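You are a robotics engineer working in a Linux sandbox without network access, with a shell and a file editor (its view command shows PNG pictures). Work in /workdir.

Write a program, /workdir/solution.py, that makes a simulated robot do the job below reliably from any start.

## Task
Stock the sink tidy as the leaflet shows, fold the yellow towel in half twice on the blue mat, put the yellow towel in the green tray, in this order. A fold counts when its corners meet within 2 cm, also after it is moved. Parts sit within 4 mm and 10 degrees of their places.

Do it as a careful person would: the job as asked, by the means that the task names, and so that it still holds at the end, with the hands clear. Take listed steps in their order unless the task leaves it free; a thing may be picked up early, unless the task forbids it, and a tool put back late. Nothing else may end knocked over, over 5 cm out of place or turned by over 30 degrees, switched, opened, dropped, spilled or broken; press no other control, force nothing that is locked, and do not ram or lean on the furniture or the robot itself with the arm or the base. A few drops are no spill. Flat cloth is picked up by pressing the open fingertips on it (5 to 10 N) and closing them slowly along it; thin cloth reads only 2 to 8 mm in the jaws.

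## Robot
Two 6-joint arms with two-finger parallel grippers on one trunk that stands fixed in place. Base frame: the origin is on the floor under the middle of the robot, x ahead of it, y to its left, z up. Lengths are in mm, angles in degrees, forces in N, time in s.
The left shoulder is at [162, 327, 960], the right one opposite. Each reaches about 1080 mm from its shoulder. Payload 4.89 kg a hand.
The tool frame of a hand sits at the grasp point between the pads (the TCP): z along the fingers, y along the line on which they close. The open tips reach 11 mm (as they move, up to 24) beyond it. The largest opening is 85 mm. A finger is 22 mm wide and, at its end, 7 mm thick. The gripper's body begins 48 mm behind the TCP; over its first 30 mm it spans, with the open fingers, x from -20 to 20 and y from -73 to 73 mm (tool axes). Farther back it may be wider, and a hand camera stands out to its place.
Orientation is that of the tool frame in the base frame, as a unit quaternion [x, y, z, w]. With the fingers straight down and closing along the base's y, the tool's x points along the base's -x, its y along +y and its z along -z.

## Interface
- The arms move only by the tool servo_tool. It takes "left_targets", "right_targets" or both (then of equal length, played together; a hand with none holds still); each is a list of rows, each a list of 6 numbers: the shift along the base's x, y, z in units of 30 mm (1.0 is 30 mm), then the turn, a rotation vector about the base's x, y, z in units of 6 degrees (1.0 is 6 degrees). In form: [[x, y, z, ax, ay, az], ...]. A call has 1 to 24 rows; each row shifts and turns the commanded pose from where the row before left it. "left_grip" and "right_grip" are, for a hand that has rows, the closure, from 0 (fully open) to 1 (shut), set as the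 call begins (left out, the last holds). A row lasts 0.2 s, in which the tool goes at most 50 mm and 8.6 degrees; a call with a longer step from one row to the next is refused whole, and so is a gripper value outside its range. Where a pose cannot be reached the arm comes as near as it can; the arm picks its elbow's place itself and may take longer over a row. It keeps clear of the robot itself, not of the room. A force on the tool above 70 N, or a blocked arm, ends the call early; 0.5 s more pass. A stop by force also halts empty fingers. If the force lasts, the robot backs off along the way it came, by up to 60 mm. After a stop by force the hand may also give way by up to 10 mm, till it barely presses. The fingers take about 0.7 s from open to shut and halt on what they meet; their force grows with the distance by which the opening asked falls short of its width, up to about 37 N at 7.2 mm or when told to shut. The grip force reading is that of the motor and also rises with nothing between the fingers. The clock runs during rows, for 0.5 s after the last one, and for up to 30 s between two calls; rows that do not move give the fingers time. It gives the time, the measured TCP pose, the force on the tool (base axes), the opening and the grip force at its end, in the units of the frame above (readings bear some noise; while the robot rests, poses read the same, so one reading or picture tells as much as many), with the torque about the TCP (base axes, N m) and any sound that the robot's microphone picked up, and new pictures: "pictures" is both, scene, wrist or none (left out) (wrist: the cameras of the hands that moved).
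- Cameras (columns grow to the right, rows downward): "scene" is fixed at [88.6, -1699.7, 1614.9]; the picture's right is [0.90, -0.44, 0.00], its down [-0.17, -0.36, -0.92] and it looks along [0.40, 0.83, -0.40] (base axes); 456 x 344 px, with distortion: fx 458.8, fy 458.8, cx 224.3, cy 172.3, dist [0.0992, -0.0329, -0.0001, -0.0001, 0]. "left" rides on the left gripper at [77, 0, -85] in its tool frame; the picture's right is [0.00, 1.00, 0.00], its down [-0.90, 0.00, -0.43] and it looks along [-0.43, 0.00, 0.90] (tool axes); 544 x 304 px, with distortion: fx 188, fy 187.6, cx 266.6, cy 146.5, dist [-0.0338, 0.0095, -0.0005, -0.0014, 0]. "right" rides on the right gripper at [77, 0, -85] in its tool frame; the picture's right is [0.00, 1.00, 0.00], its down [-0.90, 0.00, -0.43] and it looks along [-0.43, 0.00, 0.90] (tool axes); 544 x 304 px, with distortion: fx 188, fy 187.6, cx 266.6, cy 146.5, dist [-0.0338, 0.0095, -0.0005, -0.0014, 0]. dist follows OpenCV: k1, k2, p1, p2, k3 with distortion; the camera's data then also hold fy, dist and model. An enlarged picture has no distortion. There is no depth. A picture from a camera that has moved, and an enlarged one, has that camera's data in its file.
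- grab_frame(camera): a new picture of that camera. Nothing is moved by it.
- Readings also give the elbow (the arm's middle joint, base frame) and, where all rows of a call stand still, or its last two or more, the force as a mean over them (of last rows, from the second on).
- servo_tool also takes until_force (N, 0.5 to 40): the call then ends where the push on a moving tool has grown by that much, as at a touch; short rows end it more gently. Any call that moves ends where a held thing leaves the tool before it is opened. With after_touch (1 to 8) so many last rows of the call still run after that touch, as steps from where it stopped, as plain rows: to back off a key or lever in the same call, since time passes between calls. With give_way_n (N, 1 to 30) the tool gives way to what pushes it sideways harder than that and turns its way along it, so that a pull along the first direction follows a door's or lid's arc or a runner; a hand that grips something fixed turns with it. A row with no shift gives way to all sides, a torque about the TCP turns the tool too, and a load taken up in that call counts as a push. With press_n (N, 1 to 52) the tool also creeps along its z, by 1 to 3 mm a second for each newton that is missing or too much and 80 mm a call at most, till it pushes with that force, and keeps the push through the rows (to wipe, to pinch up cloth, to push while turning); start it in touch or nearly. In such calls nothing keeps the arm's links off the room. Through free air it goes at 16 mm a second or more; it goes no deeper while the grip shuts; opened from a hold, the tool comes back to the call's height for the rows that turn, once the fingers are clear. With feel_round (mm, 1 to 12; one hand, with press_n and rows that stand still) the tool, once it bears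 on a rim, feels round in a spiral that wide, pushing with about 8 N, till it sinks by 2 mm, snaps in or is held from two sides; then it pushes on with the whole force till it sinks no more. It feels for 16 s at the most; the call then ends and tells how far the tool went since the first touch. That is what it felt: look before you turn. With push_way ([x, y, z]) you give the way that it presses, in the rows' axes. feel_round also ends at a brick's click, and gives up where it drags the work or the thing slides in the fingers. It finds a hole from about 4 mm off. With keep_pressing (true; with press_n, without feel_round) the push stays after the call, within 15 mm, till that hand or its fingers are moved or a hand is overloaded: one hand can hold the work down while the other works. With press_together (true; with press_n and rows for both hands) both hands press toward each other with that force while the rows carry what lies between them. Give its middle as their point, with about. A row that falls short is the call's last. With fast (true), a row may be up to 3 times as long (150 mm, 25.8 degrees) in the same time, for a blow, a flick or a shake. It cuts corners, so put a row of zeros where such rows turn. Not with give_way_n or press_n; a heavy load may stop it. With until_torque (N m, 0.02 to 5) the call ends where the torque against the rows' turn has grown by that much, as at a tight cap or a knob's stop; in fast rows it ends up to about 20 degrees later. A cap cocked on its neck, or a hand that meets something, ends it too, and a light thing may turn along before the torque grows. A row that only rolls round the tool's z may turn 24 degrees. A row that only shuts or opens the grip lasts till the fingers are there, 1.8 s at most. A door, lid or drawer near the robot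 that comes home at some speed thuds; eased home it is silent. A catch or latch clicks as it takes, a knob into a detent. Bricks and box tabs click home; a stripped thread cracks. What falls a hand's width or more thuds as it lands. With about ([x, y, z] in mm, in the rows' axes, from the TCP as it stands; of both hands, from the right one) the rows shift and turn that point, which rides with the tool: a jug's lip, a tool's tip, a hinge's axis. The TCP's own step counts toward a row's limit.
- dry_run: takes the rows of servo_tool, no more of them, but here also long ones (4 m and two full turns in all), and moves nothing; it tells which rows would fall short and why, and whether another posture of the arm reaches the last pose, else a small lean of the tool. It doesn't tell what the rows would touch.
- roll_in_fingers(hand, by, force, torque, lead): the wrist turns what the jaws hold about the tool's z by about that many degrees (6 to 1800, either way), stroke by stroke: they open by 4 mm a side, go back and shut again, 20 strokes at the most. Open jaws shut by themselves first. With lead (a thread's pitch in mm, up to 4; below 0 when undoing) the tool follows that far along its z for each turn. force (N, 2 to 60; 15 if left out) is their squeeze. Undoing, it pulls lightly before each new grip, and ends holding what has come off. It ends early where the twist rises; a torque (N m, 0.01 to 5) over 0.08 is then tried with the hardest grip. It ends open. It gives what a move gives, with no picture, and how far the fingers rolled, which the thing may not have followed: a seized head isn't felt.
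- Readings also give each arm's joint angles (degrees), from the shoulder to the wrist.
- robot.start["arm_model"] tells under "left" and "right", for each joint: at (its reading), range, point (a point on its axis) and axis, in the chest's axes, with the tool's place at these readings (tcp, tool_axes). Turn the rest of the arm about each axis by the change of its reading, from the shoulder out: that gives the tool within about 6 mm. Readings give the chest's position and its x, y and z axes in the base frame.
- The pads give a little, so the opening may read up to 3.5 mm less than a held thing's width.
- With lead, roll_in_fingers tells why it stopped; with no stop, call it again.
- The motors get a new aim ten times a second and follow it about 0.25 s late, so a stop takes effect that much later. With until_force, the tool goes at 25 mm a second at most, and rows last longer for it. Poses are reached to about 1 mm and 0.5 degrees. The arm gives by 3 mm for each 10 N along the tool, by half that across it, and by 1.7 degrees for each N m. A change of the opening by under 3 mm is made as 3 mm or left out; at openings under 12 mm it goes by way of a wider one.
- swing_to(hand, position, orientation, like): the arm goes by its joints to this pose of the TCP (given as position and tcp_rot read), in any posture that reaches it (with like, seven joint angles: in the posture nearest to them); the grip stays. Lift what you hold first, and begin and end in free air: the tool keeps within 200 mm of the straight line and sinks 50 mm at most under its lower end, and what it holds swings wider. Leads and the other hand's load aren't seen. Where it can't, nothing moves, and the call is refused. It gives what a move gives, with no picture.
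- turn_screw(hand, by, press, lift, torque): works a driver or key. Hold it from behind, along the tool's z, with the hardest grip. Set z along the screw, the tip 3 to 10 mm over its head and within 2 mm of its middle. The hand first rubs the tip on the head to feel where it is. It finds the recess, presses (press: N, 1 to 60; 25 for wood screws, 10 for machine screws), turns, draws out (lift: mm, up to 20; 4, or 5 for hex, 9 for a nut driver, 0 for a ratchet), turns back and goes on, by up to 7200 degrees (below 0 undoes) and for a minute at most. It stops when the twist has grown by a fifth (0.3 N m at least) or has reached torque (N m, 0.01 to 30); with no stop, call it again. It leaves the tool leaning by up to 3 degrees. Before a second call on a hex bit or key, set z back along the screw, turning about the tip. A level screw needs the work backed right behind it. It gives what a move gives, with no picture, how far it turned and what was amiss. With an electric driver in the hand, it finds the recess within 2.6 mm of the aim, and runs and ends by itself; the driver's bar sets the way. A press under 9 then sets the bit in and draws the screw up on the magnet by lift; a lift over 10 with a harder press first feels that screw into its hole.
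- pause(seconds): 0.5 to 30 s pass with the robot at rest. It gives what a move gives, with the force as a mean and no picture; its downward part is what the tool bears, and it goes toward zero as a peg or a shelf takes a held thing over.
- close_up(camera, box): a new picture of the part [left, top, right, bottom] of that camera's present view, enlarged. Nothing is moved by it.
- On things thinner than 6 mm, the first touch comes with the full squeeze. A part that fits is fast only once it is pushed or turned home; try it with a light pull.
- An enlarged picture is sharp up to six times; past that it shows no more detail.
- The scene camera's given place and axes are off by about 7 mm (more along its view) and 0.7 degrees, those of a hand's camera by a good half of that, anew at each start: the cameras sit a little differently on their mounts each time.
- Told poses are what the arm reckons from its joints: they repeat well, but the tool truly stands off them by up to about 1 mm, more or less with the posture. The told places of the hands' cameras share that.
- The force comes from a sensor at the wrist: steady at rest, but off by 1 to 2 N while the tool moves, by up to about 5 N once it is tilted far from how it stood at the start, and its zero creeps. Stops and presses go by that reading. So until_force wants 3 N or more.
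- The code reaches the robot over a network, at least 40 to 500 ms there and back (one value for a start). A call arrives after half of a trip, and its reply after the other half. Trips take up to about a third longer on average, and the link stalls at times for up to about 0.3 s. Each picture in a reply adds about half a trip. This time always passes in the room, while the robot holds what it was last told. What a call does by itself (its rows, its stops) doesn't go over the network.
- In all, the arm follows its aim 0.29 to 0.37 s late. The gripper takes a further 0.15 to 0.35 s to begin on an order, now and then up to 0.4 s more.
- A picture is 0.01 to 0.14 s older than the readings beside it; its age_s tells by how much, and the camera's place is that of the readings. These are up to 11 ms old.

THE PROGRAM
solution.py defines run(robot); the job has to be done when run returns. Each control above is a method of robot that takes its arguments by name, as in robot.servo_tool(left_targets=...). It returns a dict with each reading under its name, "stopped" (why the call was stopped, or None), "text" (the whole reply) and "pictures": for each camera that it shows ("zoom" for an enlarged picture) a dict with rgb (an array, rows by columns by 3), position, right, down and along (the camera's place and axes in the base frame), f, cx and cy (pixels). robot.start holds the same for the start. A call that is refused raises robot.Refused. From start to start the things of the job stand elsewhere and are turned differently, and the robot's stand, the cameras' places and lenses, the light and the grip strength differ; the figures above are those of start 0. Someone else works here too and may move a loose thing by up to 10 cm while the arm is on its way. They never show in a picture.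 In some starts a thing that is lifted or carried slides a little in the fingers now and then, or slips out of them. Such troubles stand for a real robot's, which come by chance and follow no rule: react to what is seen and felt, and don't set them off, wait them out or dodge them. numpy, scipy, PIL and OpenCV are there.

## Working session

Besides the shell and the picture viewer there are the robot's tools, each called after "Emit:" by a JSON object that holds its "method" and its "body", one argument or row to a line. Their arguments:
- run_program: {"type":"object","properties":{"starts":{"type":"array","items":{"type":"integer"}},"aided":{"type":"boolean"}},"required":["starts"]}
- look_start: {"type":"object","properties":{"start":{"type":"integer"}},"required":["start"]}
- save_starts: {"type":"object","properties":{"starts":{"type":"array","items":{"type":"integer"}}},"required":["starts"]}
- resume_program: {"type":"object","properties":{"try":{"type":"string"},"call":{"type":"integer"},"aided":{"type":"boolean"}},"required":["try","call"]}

Start 0 reads:
t: 0.0
left_position: [402.3, 596.7, 1090.3]
left_tcp_rot: [0.0, 1.0, 0.001, 0.001]
left_ft_force: [0.0, 0.0, 0.0]
left_wrist_torque: [0.0, 0.0, 0.0]
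left_finger_gap: 85.3
left_grasp_force: 0.0
left_joint angles: [-47.6, -17.8, 0.0, 112.6, 94.9, 90.0, -47.6]
left_elbow: [-22.0, 318.9, 1365.2]
right_position: [554.3, -231.5, 1074.6]
right_tcp_rot: [0.0, 1.0, 0.0, 0.0]
right_ft_force: [0.0, 0.0, 0.0]
right_wrist_torque: [0.0, 0.0, 0.0]
right_finger_gap: 85.3
right_grasp_force: 0.1
right_joint angles: [6.2, 3.5, 0.0, 96.4, 99.9, 90.0, 6.2]
right_elbow: [85.1, -410.0, 1384.0]
chest position: [-0.1, 0.0, 959.8]
chest axes: [[1.0, 0.0, 0.0], [0.0, 1.0, 0.0], [0.0, 0.0, 1.0]]
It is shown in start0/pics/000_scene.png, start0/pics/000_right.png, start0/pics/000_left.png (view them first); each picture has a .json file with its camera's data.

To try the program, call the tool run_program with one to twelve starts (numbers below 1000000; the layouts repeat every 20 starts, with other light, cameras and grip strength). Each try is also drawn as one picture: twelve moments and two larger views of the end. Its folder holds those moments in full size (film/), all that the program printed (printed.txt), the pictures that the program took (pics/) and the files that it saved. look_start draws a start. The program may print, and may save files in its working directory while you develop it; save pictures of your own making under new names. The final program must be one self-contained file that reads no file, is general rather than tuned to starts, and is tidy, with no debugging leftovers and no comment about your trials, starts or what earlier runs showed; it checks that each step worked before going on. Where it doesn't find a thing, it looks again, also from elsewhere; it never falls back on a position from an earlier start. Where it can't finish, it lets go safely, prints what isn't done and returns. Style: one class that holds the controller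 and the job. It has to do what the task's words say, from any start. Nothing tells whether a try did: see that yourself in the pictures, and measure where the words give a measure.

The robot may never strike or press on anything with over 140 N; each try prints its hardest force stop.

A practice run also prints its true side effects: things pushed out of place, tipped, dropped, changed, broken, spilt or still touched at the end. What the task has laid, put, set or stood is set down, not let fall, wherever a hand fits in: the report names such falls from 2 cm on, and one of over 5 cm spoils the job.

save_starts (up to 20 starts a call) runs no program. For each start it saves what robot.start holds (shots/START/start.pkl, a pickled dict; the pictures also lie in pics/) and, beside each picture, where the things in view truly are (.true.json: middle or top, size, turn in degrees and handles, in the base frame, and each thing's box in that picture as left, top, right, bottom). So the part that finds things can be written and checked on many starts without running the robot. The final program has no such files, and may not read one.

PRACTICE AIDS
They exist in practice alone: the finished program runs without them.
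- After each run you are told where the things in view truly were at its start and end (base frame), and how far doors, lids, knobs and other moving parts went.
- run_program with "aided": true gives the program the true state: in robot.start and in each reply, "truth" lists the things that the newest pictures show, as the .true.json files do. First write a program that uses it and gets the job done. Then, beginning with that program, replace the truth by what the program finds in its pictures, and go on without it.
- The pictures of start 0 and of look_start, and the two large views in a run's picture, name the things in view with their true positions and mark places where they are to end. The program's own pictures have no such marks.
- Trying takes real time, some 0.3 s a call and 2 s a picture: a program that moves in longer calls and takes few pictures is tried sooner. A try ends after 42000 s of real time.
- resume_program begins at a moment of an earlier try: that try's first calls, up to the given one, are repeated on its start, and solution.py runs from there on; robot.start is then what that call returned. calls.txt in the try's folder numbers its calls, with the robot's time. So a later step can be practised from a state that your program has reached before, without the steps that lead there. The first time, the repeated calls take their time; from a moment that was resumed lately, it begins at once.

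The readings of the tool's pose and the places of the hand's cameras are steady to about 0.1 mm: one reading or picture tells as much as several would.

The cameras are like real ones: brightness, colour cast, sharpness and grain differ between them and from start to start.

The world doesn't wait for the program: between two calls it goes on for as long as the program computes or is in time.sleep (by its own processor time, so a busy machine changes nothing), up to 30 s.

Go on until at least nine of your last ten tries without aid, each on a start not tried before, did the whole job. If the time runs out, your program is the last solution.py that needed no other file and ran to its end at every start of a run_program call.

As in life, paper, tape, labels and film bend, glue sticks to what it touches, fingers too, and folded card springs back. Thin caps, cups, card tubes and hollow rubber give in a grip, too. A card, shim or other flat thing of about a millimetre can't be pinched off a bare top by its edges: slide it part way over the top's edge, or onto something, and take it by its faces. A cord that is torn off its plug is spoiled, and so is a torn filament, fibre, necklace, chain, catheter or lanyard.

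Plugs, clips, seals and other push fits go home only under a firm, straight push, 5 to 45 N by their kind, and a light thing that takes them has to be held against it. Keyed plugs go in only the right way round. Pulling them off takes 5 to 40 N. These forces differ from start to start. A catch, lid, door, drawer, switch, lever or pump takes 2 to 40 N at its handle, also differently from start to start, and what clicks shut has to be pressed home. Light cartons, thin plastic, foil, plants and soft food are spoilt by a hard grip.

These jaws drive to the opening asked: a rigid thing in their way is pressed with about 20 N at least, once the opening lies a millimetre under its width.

```bash
cd /workdir; ls -laR . | head -50; cat start0/pics/*.json; nproc; free -g; python3 -c "import cv2, scipy, numpy; print(cv2.__version__, scipy.__version__, numpy.__version__)"
```

```text
.:
total 16
drwxr-xr-x  4 agent agent 4096 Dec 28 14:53 .
drwxr-xr-x 22 root  root  4096 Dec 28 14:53 ..
drwxr-xr-x  2 agent agent 4096 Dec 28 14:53 pics
drwxr-xr-x  3 agent agent 4096 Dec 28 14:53 start0

./pics:
total 8
drwxr-xr-x 2 agent agent 4096 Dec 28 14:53 .
drwxr-xr-x 4 agent agent 4096 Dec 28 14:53 ..

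./start0:
total 12
drwxr-xr-x 3 agent agent 4096 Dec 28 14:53 .
drwxr-xr-x 4 agent agent 4096 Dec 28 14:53 ..
drwxr-xr-x 2 agent agent 4096 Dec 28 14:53 pics

./start0/pics:
total 696
drwxr-xr-x 2 agent agent   4096 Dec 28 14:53 .
drwxr-xr-x 3 agent agent   4096 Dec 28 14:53 ..
-rw-r--r-- 1 agent agent    274 Jan  1  1970 000_left.json
-rw-r--r-- 1 agent agent 238536 Jan  1  1970 000_left.png
-rw-r--r-- 1 agent agent    273 Jan  1  1970 000_right.json
-rw-r--r-- 1 agent agent 216814 Jan  1  1970 000_right.png
-rw-r--r-- 1 agent agent    277 Jan  1  1970 000_scene.json
-rw-r--r-- 1 agent agent 229889 Jan  1  1970 000_scene.png
{"position": [324.9, 596.2, 1174.6], "right": [-0.0001, 1.0, 0.0005], "down": [0.9025, -0.0001, 0.4307], "along": [0.4307, 0.0005, -0.9025], "f": 188.0, "cx": 266.6, "cy": 146.5, "fy": 187.6, "dist": [-0.0338, 0.0095, -0.0005, -0.0014, 0], "model": "radial", "age_s": 0.023}{"position": [477.3, -232.2, 1159.9], "right": [0.0005, 1.0, -0.0009], "down": [0.9035, -0.0, 0.4286], "along": [0.4286, -0.0011, -0.9035], "f": 188.0, "cx": 266.6, "cy": 146.5, "fy": 187.6, "dist": [-0.0338, 0.0095, -0.0005, -0.0014, 0], "model": "radial", "age_s": 0.035}{"position": [88.6, -1699.7, 1614.9], "right": [0.9003, -0.4354, 0.0], "down": [-0.1739, -0.3595, -0.9168], "along": [0.3991, 0.8254, -0.3994], "f": 458.8, "cx": 224.3, "cy": 172.3, "fy": 458.8, "dist": [0.0992, -0.0329, -0.0001, -0.0001, 0], "model": "radial", "age_s": 0.064}2
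               total        used        free      shared  buff/cache   available
Mem:               3           0           3           0           0           3
Swap:              0           0           0
4.12.0 1.16.1 2.3.5
```

View /workdir/start0/pics/000_scene.png

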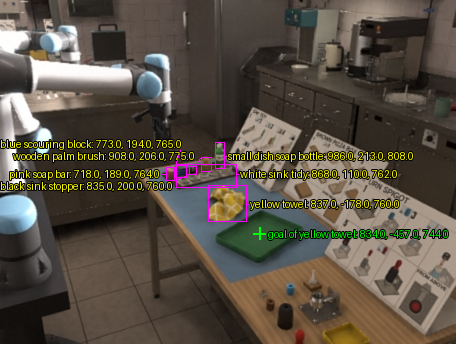

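View /workdir/start0/pics/000_right.png

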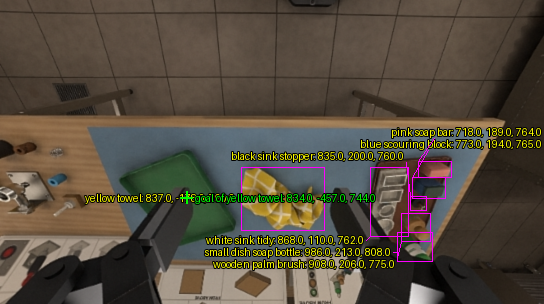

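View /workdir/start0/pics/000_left.png

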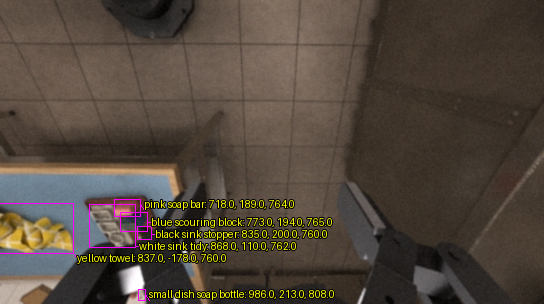

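Emit:
{"method": "save_starts", "body": {
  "starts": [0,1,2,3,4,5,6,7,8,9,10,11,12,13,14,15,16,17,18,19]
}}

```text
shots/0: start.pkl, pics/000_scene.true.json, pics/000_right.true.json, pics/000_left.true.json
shots/1: start.pkl, pics/000_scene.true.json, pics/000_right.true.json, pics/000_left.true.json
shots/2: start.pkl, pics/000_scene.true.json, pics/000_right.true.json, pics/000_left.true.json
shots/3: start.pkl, pics/000_scene.true.json, pics/000_right.true.json, pics/000_left.true.json
shots/4: start.pkl, pics/000_scene.true.json, pics/000_right.true.json, pics/000_left.true.json
shots/5: start.pkl, pics/000_scene.true.json, pics/000_right.true.json, pics/000_left.true.json
shots/6: start.pkl, pics/000_scene.true.json, pics/000_right.true.json, pics/000_left.true.json
shots/7: start.pkl, pics/000_scene.true.json, pics/000_right.true.json, pics/000_left.true.json
shots/8: start.pkl, pics/000_scene.true.json, pics/000_right.true.json, pics/000_left.true.json
shots/9: start.pkl, pics/000_scene.true.json, pics/000_right.true.json, pics/000_left.true.json
shots/10: start.pkl, pics/000_scene.true.json, pics/000_right.true.json, pics/000_left.true.json
shots/11: start.pkl, pics/000_scene.true.json, pics/000_right.true.json, pics/000_left.true.json
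shots/12: start.pkl, pics/000_scene.true.json, pics/000_right.true.json, pics/000_left.true.json
shots/13: start.pkl, pics/000_scene.true.json, pics/000_right.true.json, pics/000_left.true.json
shots/14: start.pkl, pics/000_scene.true.json, pics/000_right.true.json, pics/000_left.true.json
shots/15: start.pkl, pics/000_scene.true.json, pics/000_right.true.json, pics/000_left.true.json
shots/16: start.pkl, pics/000_scene.true.json, pics/000_right.true.json, pics/000_left.true.json
shots/17: start.pkl, pics/000_scene.true.json, pics/000_right.true.json, pics/000_left.true.json
shots/18: start.pkl, pics/000_scene.true.json, pics/000_right.true.json, pics/000_left.true.json
shots/19: start.pkl, pics/000_scene.true.json, pics/000_right.true.json, pics/000_left.true.json
```

```bash
cd /workdir; ls shots/0 shots/0/pics; cat shots/0/pics/000_scene.true.json; echo; python3 -c "
import pickle
d=pickle.load(open('shots/0/start.pkl','rb'))
for k,v in d.items():
    if k=='pictures':
        for c,p in v.items():
            print(c,{a:(b if a!='rgb' else b.shape) for a,b in p.items()})
    else: print(k,':',v)
"
```

```text
shots/0:
pics
start.pkl

shots/0/pics:
000_left.json
000_left.png
000_left.true.json
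000_right.json
000_right.png
000_right.true.json
000_scene.json
000_scene.png
000_scene.true.json
{"time_s": 0.0, "things": [{"name": "white sink tidy", "centre": [868.0, 110.0, 762.0], "size": [68.0, 282.0, 37.0], "yaw": -85.0, "tilt": 0, "foot_top_z": [744.0, 781.0], "box": [176, 164, 236, 187]}, {"name": "small dish soap bottle", "centre": [986.0, 213.0, 808.0], "size": [44.0, 44.0, 128.0], "yaw": -85.0, "tilt": 0, "foot_top_z": [744.0, 872.0], "box": [215, 142, 224, 168]}, {"name": "wooden palm brush", "centre": [908.0, 206.0, 775.0], "size": [52.0, 52.0, 62.0], "yaw": 95.0, "tilt": 0, "foot_top_z": [744.0, 806.0], "box": [201, 157, 211, 171]}, {"name": "black sink stopper", "centre": [835.0, 200.0, 760.0], "size": [36.0, 36.0, 32.0], "yaw": 95.0, "tilt": 0, "foot_top_z": [744.0, 776.0], "box": [189, 166, 196, 174]}, {"name": "blue scouring block", "centre": [773.0, 194.0, 765.0], "size": [48.0, 32.0, 42.0], "yaw": -85.0, "tilt": 0, "foot_top_z": [744.0, 786.0], "box": [175, 165, 186, 177]}, {"name": "pink soap bar", "centre": [718.0, 189.0, 764.0], "size": [48.0, 24.0, 40.0], "yaw": -85.0, "tilt": 0, "foot_top_z": [744.0, 784.0], "box": [166, 167, 174, 180]}, {"name": "yellow towel", "centre": [837.0, -178.0, 760.0], "corners": [[734.0, -278.0, 741.0], [833.0, -290.0, 763.0], [948.0, -95.0, 742.0], [823.0, -68.0, 741.0]], "top_z": 803.0, "own_corners": [[784.0, -105.0, 743.0], [948.0, -95.0, 742.0], [913.0, -183.0, 767.0], [741.0, -262.0, 741.0]], "lies_open": 0.25, "box": [208, 185, 246, 221]}, {"name": "blue mat", "top": [860.0, -165.0, 740.0], "size": [970.0, 480.0], "yaw": -90.0}, {"name": "linen tray", "top": [834.0, -457.0, 744.0], "size": [199.0, 264.0], "yaw": -68.0}]}
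stopped : None
text : t: 0.0
left_position: [402.3, 596.7, 1090.3]
left_tcp_rot: [0.0, 1.0, 0.001, 0.001]
left_ft_force: [0.0, 0.0, 0.0]
left_wrist_torque: [0.0, 0.0, 0.0]
left_finger_gap: 85.3
left_grasp_force: 0.0
left_joint angles: [-47.6, -17.8, 0.0, 112.6, 94.9, 90.0, -47.6]
left_elbow: [-22.0, 318.9, 1365.2]
right_position: [554.3, -231.5, 1074.6]
right_tcp_rot: [0.0, 1.0, 0.0, 0.0]
right_ft_force: [0.0, 0.0, 0.0]
right_wrist_torque: [0.0, 0.0, 0.0]
right_finger_gap: 85.3
right_grasp_force: 0.1
right_joint angles: [6.2, 3.5, 0.0, 96.4, 99.9, 90.0, 6.2]
right_elbow: [85.1, -410.0, 1384.0]
chest position: [-0.1, 0.0, 959.8]
chest axes: [[1.0, 0.0, 0.0], [0.0, 1.0, 0.0], [0.0, 0.0, 1.0]]
t : 0.0
left_position : [402.3, 596.7, 1090.3]
left_tcp_rot : [0.0, 1.0, 0.001, 0.001]
left_ft_force : [0.0, 0.0, 0.0]
left_wrist_torque : [0.0, 0.0, 0.0]
left_finger_gap : 85.3
left_grasp_force : 0.0
left_joint angles : [-47.6, -17.8, 0.0, 112.6, 94.9, 90.0, -47.6]
left_elbow : [-22.0, 318.9, 1365.2]
right_position : [554.3, -231.5, 1074.6]
right_tcp_rot : [0.0, 1.0, 0.0, 0.0]
right_ft_force : [0.0, 0.0, 0.0]
right_wrist_torque : [0.0, 0.0, 0.0]
right_finger_gap : 85.3
right_grasp_force : 0.1
right_joint angles : [6.2, 3.5, 0.0, 96.4, 99.9, 90.0, 6.2]
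right_elbow : [85.1, -410.0, 1384.0]
chest position : [-0.1, 0.0, 959.8]
chest axes : [[1.0, 0.0, 0.0], [0.0, 1.0, 0.0], [0.0, 0.0, 1.0]]
scene {'position': array([   88.6, -1699.7,  1614.9]), 'right': array([ 0.9003, -0.4354,  0.    ]), 'down': array([-0.1739, -0.3595, -0.9168]), 'along': array([ 0.3991,  0.8254, -0.3994]), 'f': 458.8, 'cx': 224.3, 'cy': 172.3, 'fy': 458.8, 'dist': array([ 0.0992, -0.0329, -0.0001, -0.0001,  0.    ]), 'model': 'radial', 'age_s': 0.064, 'rgb': (344, 456, 3)}
right {'position': array([ 477.3, -232.2, 1159.9]), 'right': array([ 5.e-04,  1.e+00, -9.e-04]), 'down': array([ 0.9035, -0.    ,  0.4286]), 'along': array([ 0.4286, -0.0011, -0.9035]), 'f': 188.0, 'cx': 266.6, 'cy': 146.5, 'fy': 187.6, 'dist': array([-0.0338,  0.0095, -0.0005, -0.0014,  0.    ]), 'model': 'radial', 'age_s': 0.035, 'rgb': (304, 544, 3)}
left {'position': array([ 324.9,  596.2, 1174.6]), 'right': array([-1.e-04,  1.e+00,  5.e-04]), 'down': array([ 9.025e-01, -1.000e-04,  4.307e-01]), 'along': array([ 4.307e-01,  5.000e-04, -9.025e-01]), 'f': 188.0, 'cx': 266.6, 'cy': 146.5, 'fy': 187.6, 'dist': array([-0.0338,  0.0095, -0.0005, -0.0014,  0.    ]), 'model': 'radial', 'age_s': 0.023, 'rgb': (304, 544, 3)}
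arm_model : {'left': {'at': [-47.63, -17.79, 0.0, 112.55, 94.86, 89.99, -47.59], 'range': [[-170.0, 170.0], [-95.0, 112.0], [0.0, 0.0], [2.0, 164.0], [-66.0, 273.0], [-170.0, 170.0], [-175.0, 175.0]], 'point': [[60.0, 420.0, 0.0], [162.0, 327.0, 0.0], [162.0, 327.0, 0.0], [-22.3, 319.3, 404.7], [240.9, 608.0, 372.1], [334.8, 522.4, 372.1], [402.3, 596.4, 272.3]], 'axis': [[0.0, 0.0, -1.0], [-0.7388, 0.6739, 0.0], [0.0, 0.0, 0.0], [-0.7388, 0.6739, 0.0], [0.7388, -0.6739, 0.0], [0.6739, 0.7388, 0.0017], [-0.0013, -0.0012, 1.0]], 'slides': [False, False, False, False, False, False, False], 'tcp': [402.5, 596.5, 130.3], 'tool_axes': [[-1.0, -0.0007, -0.0013], [-0.0007, 1.0, 0.0012], [0.0013, 0.0012, -1.0]]}, 'right': {'at': [6.2, 3.47, 0.0, 96.44, 99.86, 90.0, 6.2], 'range': [[-170.0, 170.0], [-95.0, 112.0], [0.0, 0.0], [2.0, 164.0], [-66.0, 273.0], [-170.0, 170.0], [-175.0, 175.0]], 'point': [[60.0, -420.0, 0.0], [45.1, -282.8, 0.0], [45.1, -282.8, 0.0], [84.8, -410.3, 424.2], [468.7, -368.6, 356.8], [455.0, -242.3, 356.8], [554.3, -231.5, 256.7]], 'axis': [[0.0, 0.0, 1.0], [-0.108, 0.9942, 0.0], [0.0, 0.0, 0.0], [-0.108, 0.9942, 0.0], [0.108, -0.9942, 0.0], [-0.9942, -0.108, 0.0009], [-0.0009, -0.0001, -1.0]], 'slides': [False, False, False, False, False, False, False], 'tcp': [554.2, -231.5, 114.7], 'tool_axes': [[-1.0, 0.0, 0.0009], [0.0, 1.0, -0.0001], [-0.0009, -0.0001, -1.0]]}}
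```

```bash
cd /workdir; mkdir -p tmp; python3 -c "
import pickle,numpy as np,cv2
for cam in ['scene','right','left']:
    ims=[]
    for s in range(20):
        d=pickle.load(open(f'shots/{s}/start.pkl','rb'))
        im=d['pictures'][cam]['rgb'][:,:,::-1].copy()
        cv2.putText(im,str(s),(5,25),0,0.9,(0,255,255),2)
        ims.append(im)
    rows=[np.hstack(ims[i*4:i*4+4]) for i in range(5)]
    cv2.imwrite(f'tmp/all_{cam}.png',np.vstack(rows))
"
```

```text
(no output)
```

View /workdir/tmp/all_scene.png

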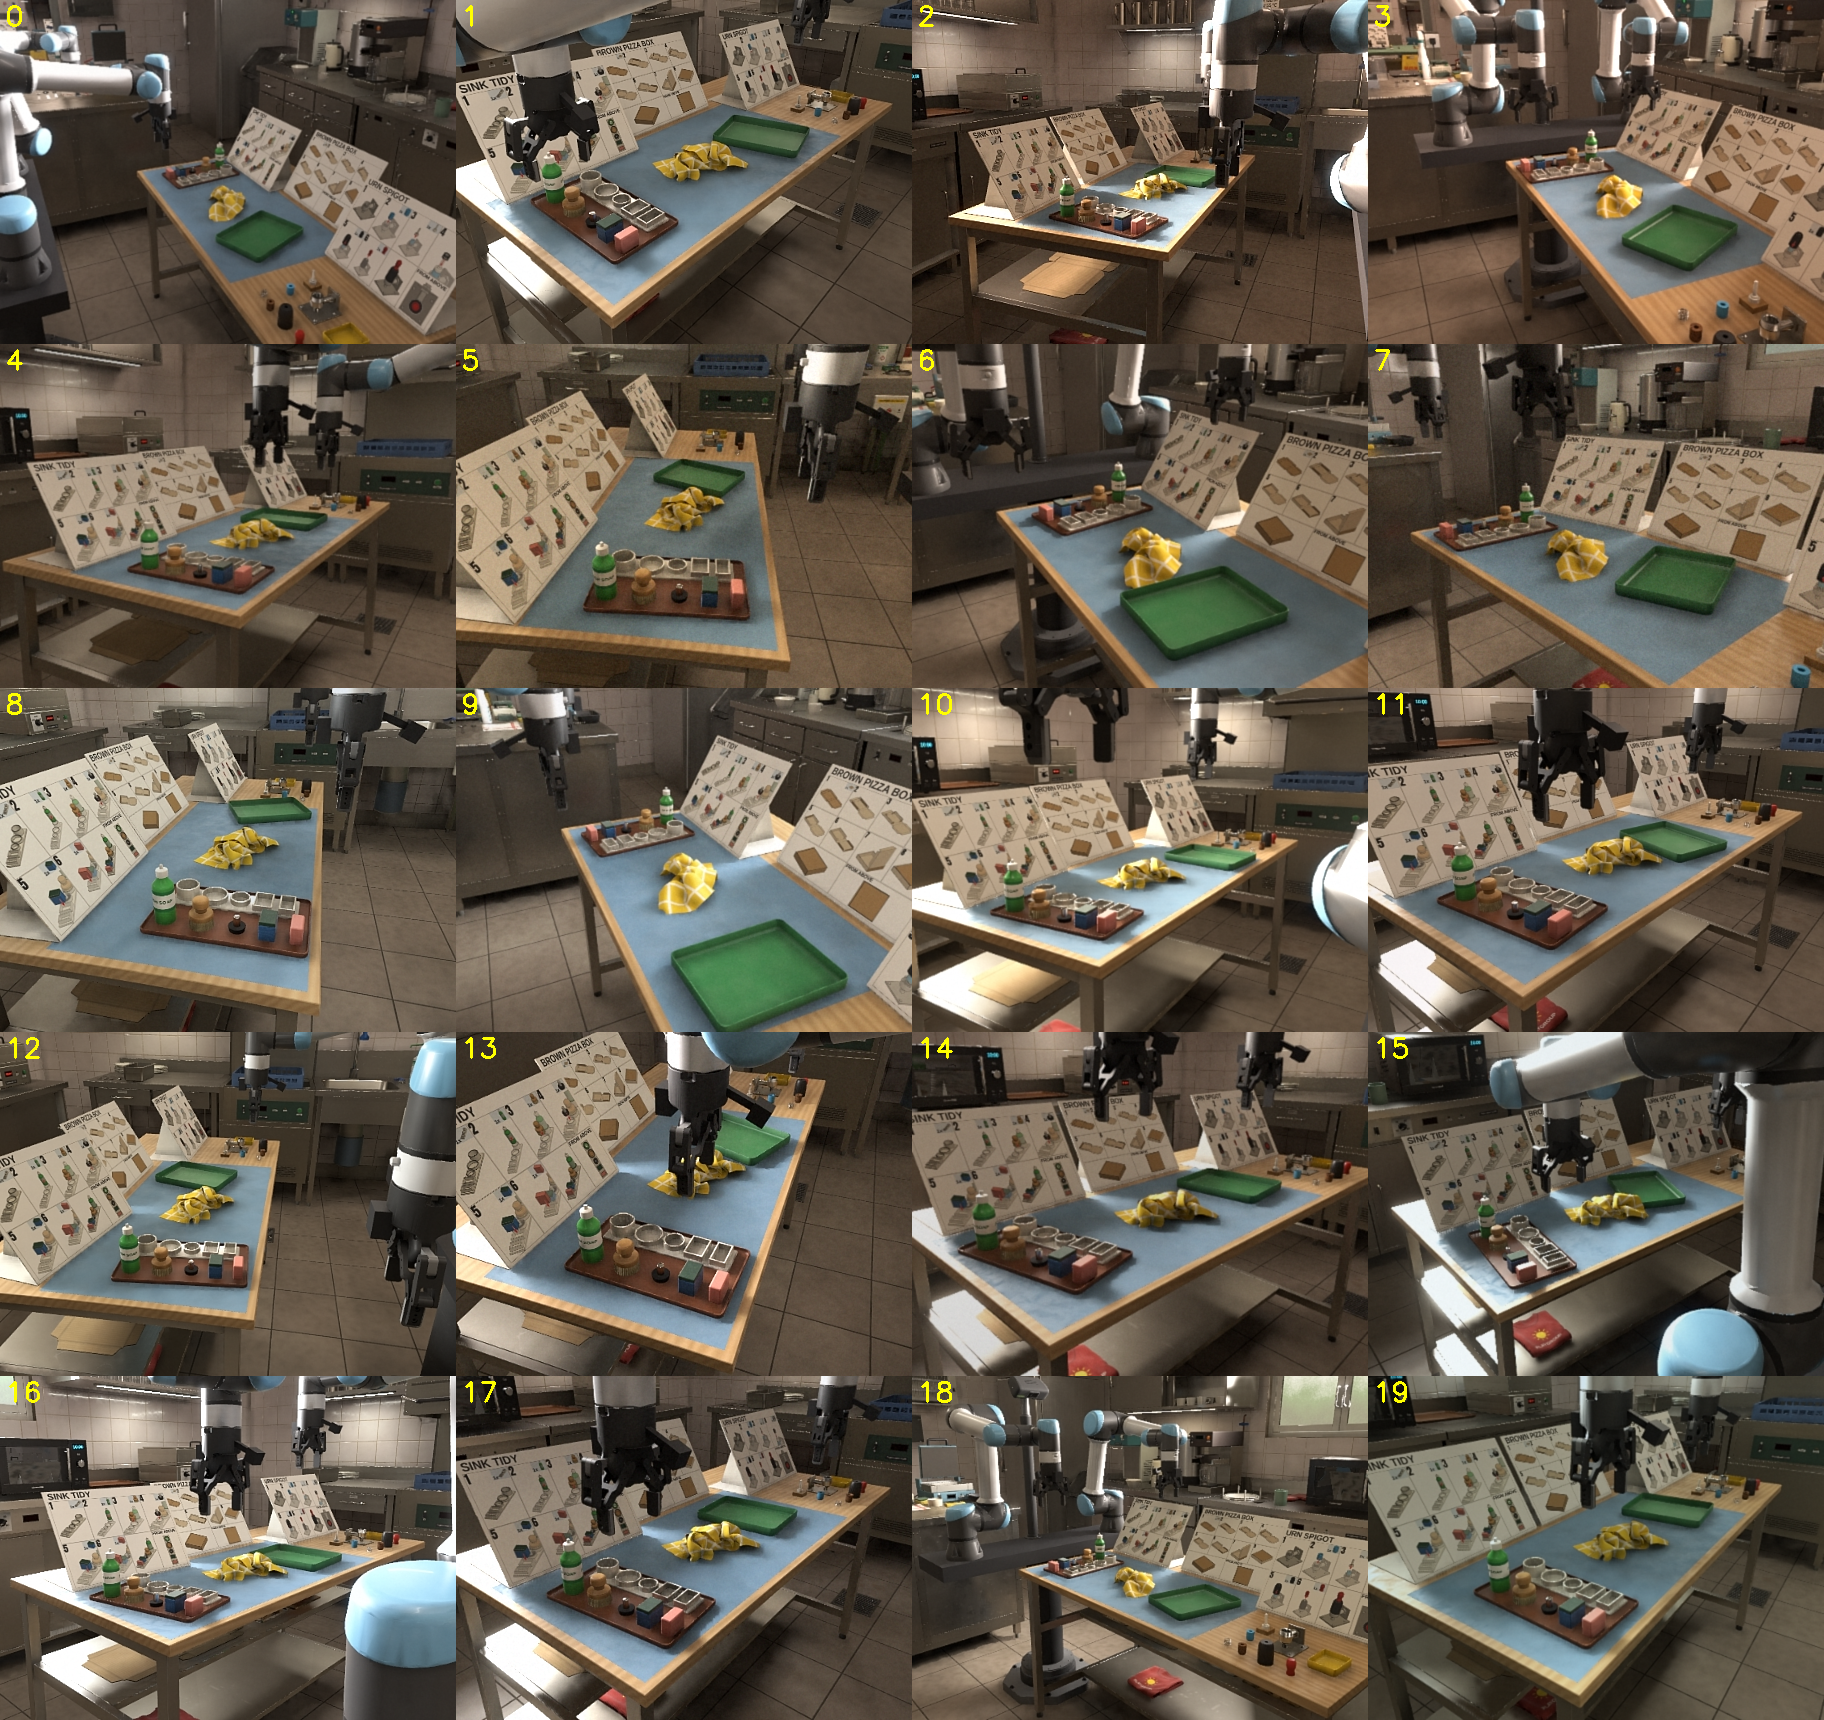

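View /workdir/tmp/all_right.png

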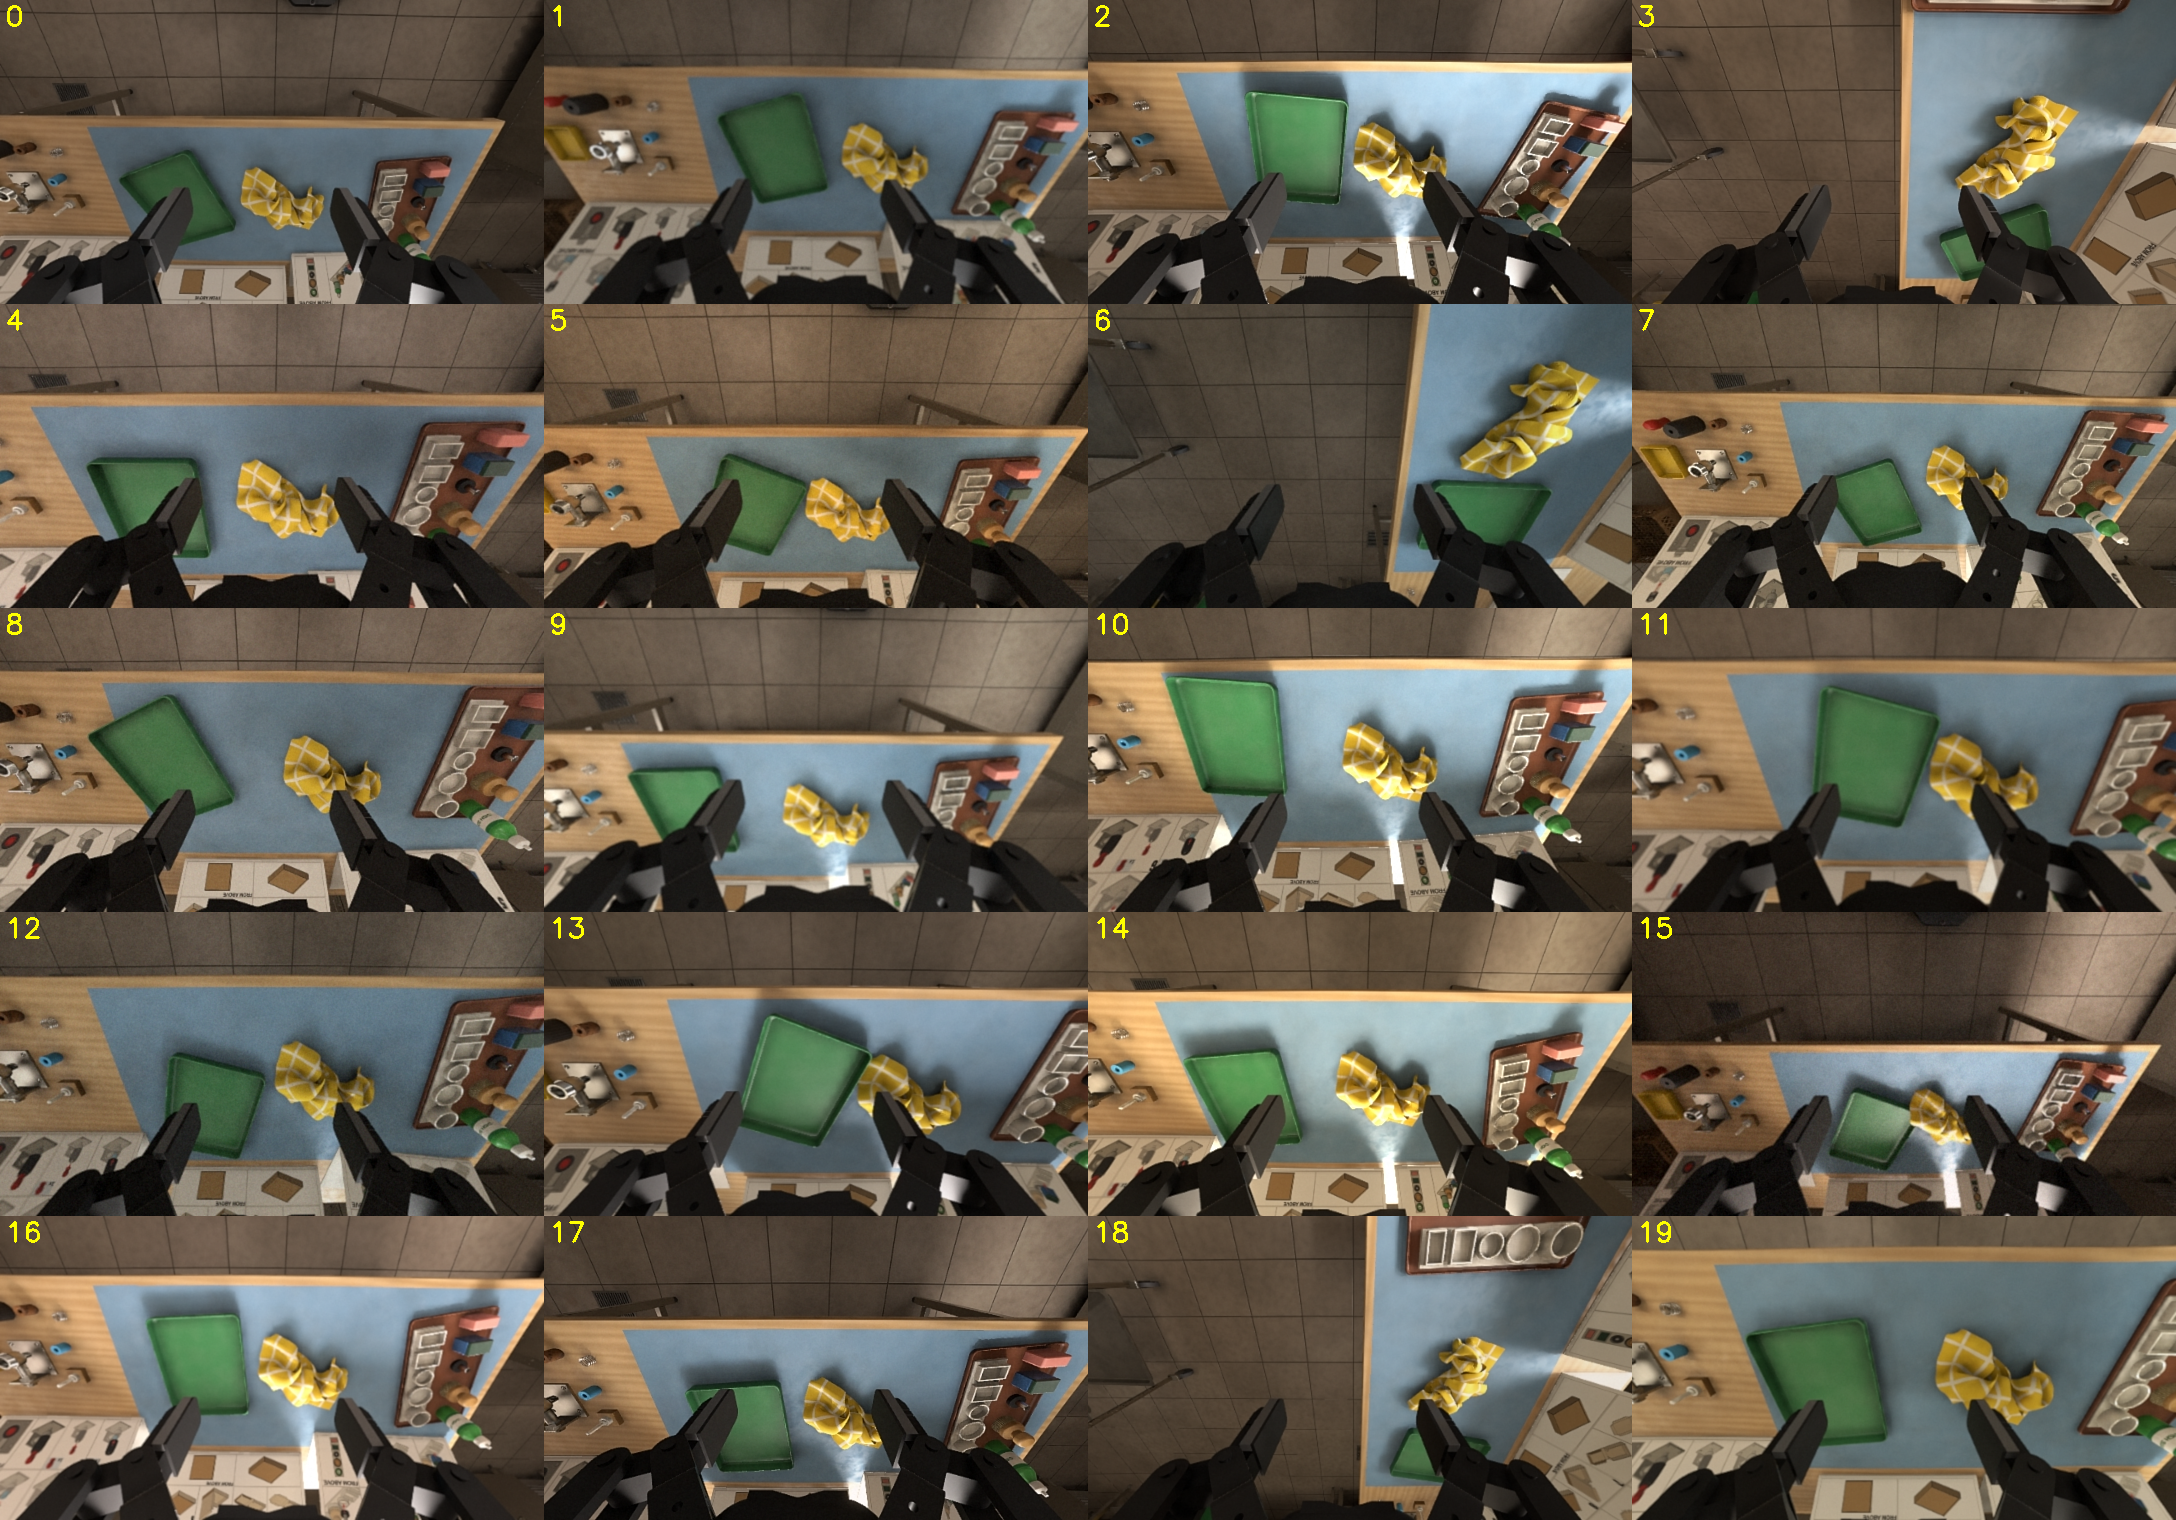

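```bash
cd /workdir; python3 -c "
import json,pickle
for s in range(20):
    th={}
    for c in ['scene','right','left']:
        for t in json.load(open(f'shots/{s}/pics/000_{c}.true.json'))['things']: th[t['name']]=t
    d=pickle.load(open(f'shots/{s}/start.pkl','rb'))
    print('==',s,d['left_position'],d['right_position'],d['chest position'],d['pictures']['scene']['position'],d['pictures']['scene']['rgb'].shape,d['pictures']['left']['f'])
    for n,t in th.items():
        if 'towel' in n: print('  ',n,t['centre'],t['top_z'],t['lies_open'])
        else: print('  ',n,t.get('centre',t.get('top')),t['size'],t['yaw'])
" | sed 's/\.0//g'
```

```text
== 0 [402.3, 596.7, 1090.3] [554.3, -231.5, 1074.6] [-0.1, 0, 959.8] [   88.6 -1699.7  1614.9] (344, 456, 3) 188
   white sink tidy [868, 110, 762] [68, 282, 37] -85
   small dish soap bottle [986, 213, 808] [44, 44, 128] -85
   wooden palm brush [908, 206, 775] [52, 52, 62] 95
   black sink stopper [835, 200, 760] [36, 36, 32] 95
   blue scouring block [773, 194, 765] [48, 32, 42] -85
   pink soap bar [718, 189, 764] [48, 24, 40] -85
   yellow towel [837, -178, 760] 803 0.25
   blue mat [860, -165, 740] [970, 480] -90
   linen tray [834, -457, 744] [199, 264] -68
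== 1 [723.7, 320, 985.6] [660.3, -370.6, 1088.9] [-0, -0.1, 960.2] [ 194.9  613.2 1292.7] (344, 456, 3) 188
   white sink tidy [856, 110, 762] [68, 282, 37] -91
   small dish soap bottle [984, 200, 808] [44, 44, 128] -91
   wooden palm brush [906, 201, 775] [52, 52, 62] 89
   black sink stopper [832, 202, 760] [36, 36, 32] 89
   blue scouring block [770, 204, 765] [48, 32, 42] -91
   pink soap bar [715, 205, 764] [48, 24, 40] -91
   yellow towel [837, -177, 760] 803 0.25
   blue mat [860, -165, 740] [970, 480] -90
   linen tray [806, -458, 744] [199, 264] -75
   small brown tray [856, 160, 746] [190, 330, 12] -91
   green tray [806, -458, 754] [205, 270, 28] -75
== 2 [407.7, 601.1, 1021.4] [664.9, -293.8, 1057.6] [0.1, 0.2, 959.9] [ 259.3 1387.8 1212.1] (344, 456, 3) 188
   white sink tidy [844, 131, 762] [68, 282, 37] -101
   small dish soap bottle [986, 198, 808] [44, 44, 128] -101
   wooden palm brush [910, 212, 775] [52, 52, 62] 79
   black sink stopper [837, 226, 760] [36, 36, 32] 79
   blue scouring block [776, 238, 765] [48, 32, 42] -101
   pink soap bar [722, 248, 764] [48, 24, 40] -101
   yellow towel [837, -177, 760] 803 0.25
   linen tray [798, -419, 744] [199, 264] -96
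   green tray [798, -419, 754] [205, 270, 28] -96
== 3 [536.1, 163.8, 982.5] [632.9, -255.4, 1009.4] [0.1, 0, 960.1] [1909.  -645.  1338.6] (344, 456, 3) 188
   white sink tidy [442, -69, 762] [68, 282, 37] 0
   small dish soap bottle [350, 58, 808] [44, 44, 128] 0
   wooden palm brush [350, -20, 775] [52, 52, 62] 180
   black sink stopper [350, -94, 760] [36, 36, 32] 180
   blue scouring block [350, -156, 765] [48, 32, 42] 0
   pink soap bar [350, -211, 764] [48, 24, 40] 0
   yellow towel [728, -13, 760] 803 0.25
   blue mat [715, 10, 740] [970, 480] 0
   linen tray [1021, 18, 744] [199, 264] 26
   sink tidy leaflet [452, 335, 873] [420, 193, 265] 8
   small brown tray [392, -70, 746] [190, 330, 12] 0
== 4 [619.3, 123.8, 1030.9] [624.8, -281.7, 984.4] [0.2, -0.1, 960.1] [ 196.2 1032.8 1127.6] (344, 456, 3) 188
   white sink tidy [815, 54, 762] [68, 282, 37] -89
   small dish soap bottle [940, 148, 808] [44, 44, 128] -89
   wooden palm brush [862, 147, 775] [52, 52, 62] 91
   black sink stopper [788, 146, 760] [36, 36, 32] 91
   blue scouring block [726, 145, 765] [48, 32, 42] -89
   pink soap bar [671, 144, 764] [48, 24, 40] -89
   yellow towel [837, -228, 760] 803 0.25
   linen tray [854, -522, 744] [199, 264] -90
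   small brown tray [813, 104, 746] [190, 330, 12] -89
   green tray [854, -522, 754] [205, 270, 28] -90
== 5 [596.7, 147.1, 1028.6] [543.1, -381.7, 1046.3] [-0.2, 0.1, 960.1] [ 732.7  721.9 1264.7] (344, 456, 3) 188
   white sink tidy [838, 20, 762] [68, 282, 37] -87
   small dish soap bottle [960, 118, 808] [44, 44, 128] -87
   wooden palm brush [882, 114, 775] [52, 52, 62] 93
   black sink stopper [808, 110, 760] [36, 36, 32] 93
   blue scouring block [747, 107, 765] [48, 32, 42] -87
   pink soap bar [692, 104, 764] [48, 24, 40] -87
   yellow towel [837, -277, 760] 803 0.25
   linen tray [819, -536, 744] [199, 264] -114
   small brown tray [835, 70, 746] [190, 330, 12] -87
   green tray [819, -536, 754] [205, 270, 28] -114
== 6 [653.2, 266.2, 1048.3] [697.7, -353.8, 1009.9] [-0.1, 0.2, 960.1] [1566.1 -549.2 1260.5] (344, 456, 3) 188
   white sink tidy [424, 12, 762] [68, 282, 37] 9
   small dish soap bottle [313, 123, 808] [44, 44, 128] 9
   wooden palm brush [325, 46, 775] [52, 52, 62] -171
   black sink stopper [337, -27, 760] [36, 36, 32] -171
   blue scouring block [347, -88, 765] [48, 32, 42] 9
   pink soap bar [355, -142, 764] [48, 24, 40] 9
   yellow towel [728, -13, 760] 803 0.25
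   blue mat [715, 10, 740] [970, 480] 0
   linen tray [966, -46, 744] [199, 264] -3
   sink tidy leaflet [457, 329, 873] [420, 193, 265] -5
   pizza box leaflet [920, 368, 873] [420, 193, 265] 0
== 7 [657.6, 239.1, 1038.9] [608.5, -367, 1085.8] [-0.1, 0.1, 960.2] [ 180.  -982.8 1148.6] (344, 456, 3) 188
   white sink tidy [795, 109, 762] [68, 282, 37] -93
   small dish soap bottle [927, 195, 808] [44, 44, 128] -93
   wooden palm brush [849, 199, 775] [52, 52, 62] 87
   black sink stopper [775, 203, 760] [36, 36, 32] 87
   blue scouring block [713, 206, 765] [48, 32, 42] -93
   pink soap bar [658, 209, 764] [48, 24, 40] -93
   yellow towel [837, -177, 760] 803 0.25
   linen tray [922, -434, 744] [199, 264] -69
   small brown tray [797, 159, 746] [190, 330, 12] -93
== 8 [593.3, 160.3, 1018.9] [667.6, -335, 1036.1] [-0.1, -0, 960.1] [ 641.   790.3 1198.9] (344, 456, 3) 188
   white sink tidy [788, 99, 762] [68, 282, 37] -90
   small dish soap bottle [915, 190, 808] [44, 44, 128] -90
   wooden palm brush [837, 191, 775] [52, 52, 62] 90
   black sink stopper [763, 191, 760] [36, 36, 32] 90
   blue scouring block [701, 191, 765] [48, 32, 42] -90
   pink soap bar [646, 192, 764] [48, 24, 40] -90
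   yellow towel [837, -177, 760] 803 0.25
   linen tray [801, -553, 744] [199, 264] -67
   small brown tray [787, 149, 746] [190, 330, 12] -90
   green tray [801, -553, 754] [205, 270, 28] -67
== 9 [646, 321.3, 1040] [532.9, -174.4, 1038.9] [0.1, 0.1, 959.9] [  425.6 -1011.4  1320.9] (344, 456, 3) 188
   white sink tidy [825, 176, 762] [68, 282, 37] -85
   small dish soap bottle [942, 280, 808] [44, 44, 128] -85
   wooden palm brush [865, 272, 775] [52, 52, 62] 95
   black sink stopper [791, 265, 760] [36, 36, 32] 95
   blue scouring block [729, 259, 765] [48, 32, 42] -85
   pink soap bar [674, 254, 764] [48, 24, 40] -85
   yellow towel [837, -128, 760] 803 0.25
   linen tray [814, -485, 744] [199, 264] -88
   small brown tray [819, 226, 746] [190, 330, 12] -85
== 10 [407, 575, 1135.7] [691.4, -319, 1059] [0.2, 0.1, 959.9] [ 114.3  925.2 1140.1] (344, 456, 3) 188
   white sink tidy [835, 69, 762] [68, 282, 37] -86
   small dish soap bottle [956, 170, 808] [44, 44, 128] -86
   wooden palm brush [878, 164, 775] [52, 52, 62] 94
   black sink stopper [804, 160, 760] [36, 36, 32] 94
   blue scouring block [742, 155, 765] [48, 32, 42] -86
   pink soap bar [687, 152, 764] [48, 24, 40] -86
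   yellow towel [837, -227, 760] 803 0.25
   blue mat [860, -215, 740] [970, 480] -90
   linen tray [768, -581, 744] [199, 264] -95
   green tray [768, -581, 754] [205, 270, 28] -95
== 11 [594.5, 246.1, 1014.8] [683.6, -352.6, 992.4] [-0, -0, 959.9] [ 190.   658.2 1165.6] (344, 456, 3) 188
   white sink tidy [829, 105, 762] [68, 282, 37] -84
   small dish soap bottle [946, 209, 808] [44, 44, 128] -84
   wooden palm brush [869, 201, 775] [52, 52, 62] 96
   black sink stopper [795, 194, 760] [36, 36, 32] 96
   blue scouring block [733, 188, 765] [48, 32, 42] -84
   pink soap bar [678, 182, 764] [48, 24, 40] -84
   yellow towel [837, -178, 760] 803 0.25
   linen tray [792, -416, 744] [199, 264] -105
   green tray [792, -416, 754] [205, 270, 28] -105
   small brown tray [823, 154, 746] [190, 330, 12] -84
== 12 [401.6, 614.4, 1001.7] [673.9, -263, 1028.3] [-0.1, -0, 960.1] [ 559.7 1083.2 1324.5] (344, 456, 3) 188
   white sink tidy [805, 155, 762] [68, 282, 37] -85
   small dish soap bottle [923, 258, 808] [44, 44, 128] -85
   wooden palm brush [846, 251, 775] [52, 52, 62] 95
   black sink stopper [772, 245, 760] [36, 36, 32] 95
   blue scouring block [710, 239, 765] [48, 32, 42] -85
   pink soap bar [655, 235, 764] [48, 24, 40] -85
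   yellow towel [837, -128, 760] 803 0.25
   linen tray [903, -399, 744] [199, 264] -106
   green tray [903, -399, 754] [205, 270, 28] -106
== 13 [694, 258.7, 1024] [651.2, -395.4, 995.7] [0, -0.1, 960] [ 524.4  761.3 1330.2] (344, 456, 3) 188
   white sink tidy [800, 115, 762] [68, 282, 37] -92
   small dish soap bottle [931, 202, 808] [44, 44, 128] -92
   wooden palm brush [853, 205, 775] [52, 52, 62] 88
   black sink stopper [779, 208, 760] [36, 36, 32] 88
   blue scouring block [717, 210, 765] [48, 32, 42] -92
   pink soap bar [662, 212, 764] [48, 24, 40] -92
   yellow towel [837, -178, 760] 803 0.25
   linen tray [801, -421, 744] [199, 264] -111
   green tray [801, -421, 754] [205, 270, 28] -111
   small brown tray [801, 165, 746] [190, 330, 12] -92
   steel spring [685, -745, 748] [20, 20, 16] 90
== 14 [637.4, 251.6, 1058.6] [640.2, -153, 1041.1] [-0, 0.1, 960.1] [ 139.7  722.7 1144.9] (344, 456, 3) 188
   white sink tidy [871, 230, 762] [68, 282, 37] -77
   small dish soap bottle [974, 349, 808] [44, 44, 128] -77
   wooden palm brush [898, 331, 775] [52, 52, 62] 103
   black sink stopper [826, 314, 760] [36, 36, 32] 103
   blue scouring block [765, 299, 765] [48, 32, 42] -77
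   pink soap bar [712, 287, 764] [48, 24, 40] -77
   yellow towel [837, -78, 760] 803 0.25
   linen tray [859, -405, 744] [199, 264] -85
   small brown tray [859, 278, 746] [190, 330, 12] -77
   green tray [859, -405, 754] [205, 270, 28] -85
== 15 [579.4, 260.8, 1022.6] [513, -226, 1084.3] [-0.1, -0.2, 960] [-187.   806.9 1407.4] (344, 456, 3) 188
   white sink tidy [804, 208, 762] [68, 282, 37] -97
   small dish soap bottle [941, 284, 808] [44, 44, 128] -97
   wooden palm brush [864, 294, 775] [52, 52, 62] 83
   black sink stopper [790, 303, 760] [36, 36, 32] 83
   blue scouring block [729, 310, 765] [48, 32, 42] -97
   pink soap bar [674, 317, 764] [48, 24, 40] -97
   yellow towel [837, -77, 760] 805 0.25
   linen tray [882, -304, 744] [199, 264] -114
   small brown tray [809, 258, 746] [190, 330, 12] -97
== 16 [540.4, 148.7, 1019.4] [673.6, -371.9, 1084.2] [-0.2, 0, 960.1] [ -77.   809.5 1138.4] (344, 456, 3) 188
   white sink tidy [842, 25, 762] [68, 282, 37] -79
   small dish soap bottle [950, 138, 808] [44, 44, 128] -79
   wooden palm brush [873, 124, 775] [52, 52, 62] 101
   black sink stopper [801, 110, 760] [36, 36, 32] 101
   blue scouring block [740, 99, 765] [48, 32, 42] -79
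   pink soap bar [686, 89, 764] [48, 24, 40] -79
   yellow towel [837, -277, 760] 803 0.25
   linen tray [815, -530, 744] [199, 264] -87
   green tray [815, -530, 754] [205, 270, 28] -87
   small brown tray [832, 74, 746] [190, 330, 12] -79
== 17 [646, 356.1, 1020.7] [594.1, -231.9, 1011.6] [-0.1, 0, 960.1] [ 255.5  730.3 1232.3] (344, 456, 3) 188
   white sink tidy [820, 161, 762] [68, 282, 37] -84
   small dish soap bottle [937, 265, 808] [44, 44, 128] -84
   wooden palm brush [860, 258, 775] [52, 52, 62] 96
   black sink stopper [786, 251, 760] [36, 36, 32] 96
   blue scouring block [724, 244, 765] [48, 32, 42] -84
   pink soap bar [669, 239, 764] [48, 24, 40] -84
   yellow towel [837, -128, 760] 803 0.25
   linen tray [872, -385, 744] [199, 264] -85
   small brown tray [814, 211, 746] [190, 330, 12] -84
   green tray [872, -385, 754] [205, 270, 28] -85
== 18 [633.4, 272, 1066.7] [558.6, -272.8, 1079] [0.1, 0, 960] [ 2035.9 -1185.5  1337.9] (344, 456, 3) 188
   white sink tidy [431, -6, 762] [68, 282, 37] 3
   small dish soap bottle [332, 116, 808] [44, 44, 128] 3
   wooden palm brush [336, 38, 775] [52, 52, 62] -177
   black sink stopper [340, -36, 760] [36, 36, 32] -177
   blue scouring block [343, -97, 765] [48, 32, 42] 3
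   pink soap bar [346, -152, 764] [48, 24, 40] 3
   yellow towel [728, -13, 760] 803 0.25
   blue mat [715, 10, 740] [970, 480] 0
   linen tray [1025, 1, 744] [199, 264] -13
   sink tidy leaflet [453, 357, 873] [420, 193, 265] -3
   pizza box leaflet [920, 368, 873] [420, 193, 265] 0
== 19 [643.1, 308.8, 1031.9] [711, -264.5, 984.6] [-0, 0, 960.2] [ 320.6  812.  1221.2] (344, 456, 3) 188
   white sink tidy [811, 200, 762] [68, 282, 37] -92
   small dish soap bottle [941, 287, 808] [44, 44, 128] -92
   wooden palm brush [863, 290, 775] [52, 52, 62] 88
   black sink stopper [789, 293, 760] [36, 36, 32] 88
   blue scouring block [727, 295, 765] [48, 32, 42] -92
   pink soap bar [672, 297, 764] [48, 24, 40] -92
   yellow towel [837, -78, 760] 803 0.25
   linen tray [846, -406, 744] [199, 264] -83
   green tray [846, -406, 754] [205, 270, 28] -83
   small brown tray [811, 250, 746] [190, 330, 12] -92
   steel spring [685, -645, 748] [20, 20, 16] 90
```

```bash
cd /workdir; cat > solution.py <<'EOF'
import numpy as np, cv2
def run(robot):
    s=robot.start
    print([m for m in dir(robot) if not m.startswith('_')])
    def z(cam,box,name):
        r=robot.close_up(camera=cam,box=box)
        p=r['pictures']['zoom']
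        print(name,{k:(v if k!='rgb' else v.shape) for k,v in p.items()}, r.keys(), r['text'])
        cv2.imwrite(name+'.png',p['rgb'][:,:,::-1])
    z('scene',[0,80,170,270],'leaf')
    z('scene',[0,150,90,240],'leaf2')
    z('scene',[60,150,170,240],'leaf3')
    z('scene',[90,170,270,290],'tray')
    z('scene',[220,140,340,210],'towel')
    z('right',[270,60,400,180],'towel_r')
EOF
```

```text
(no output)
```

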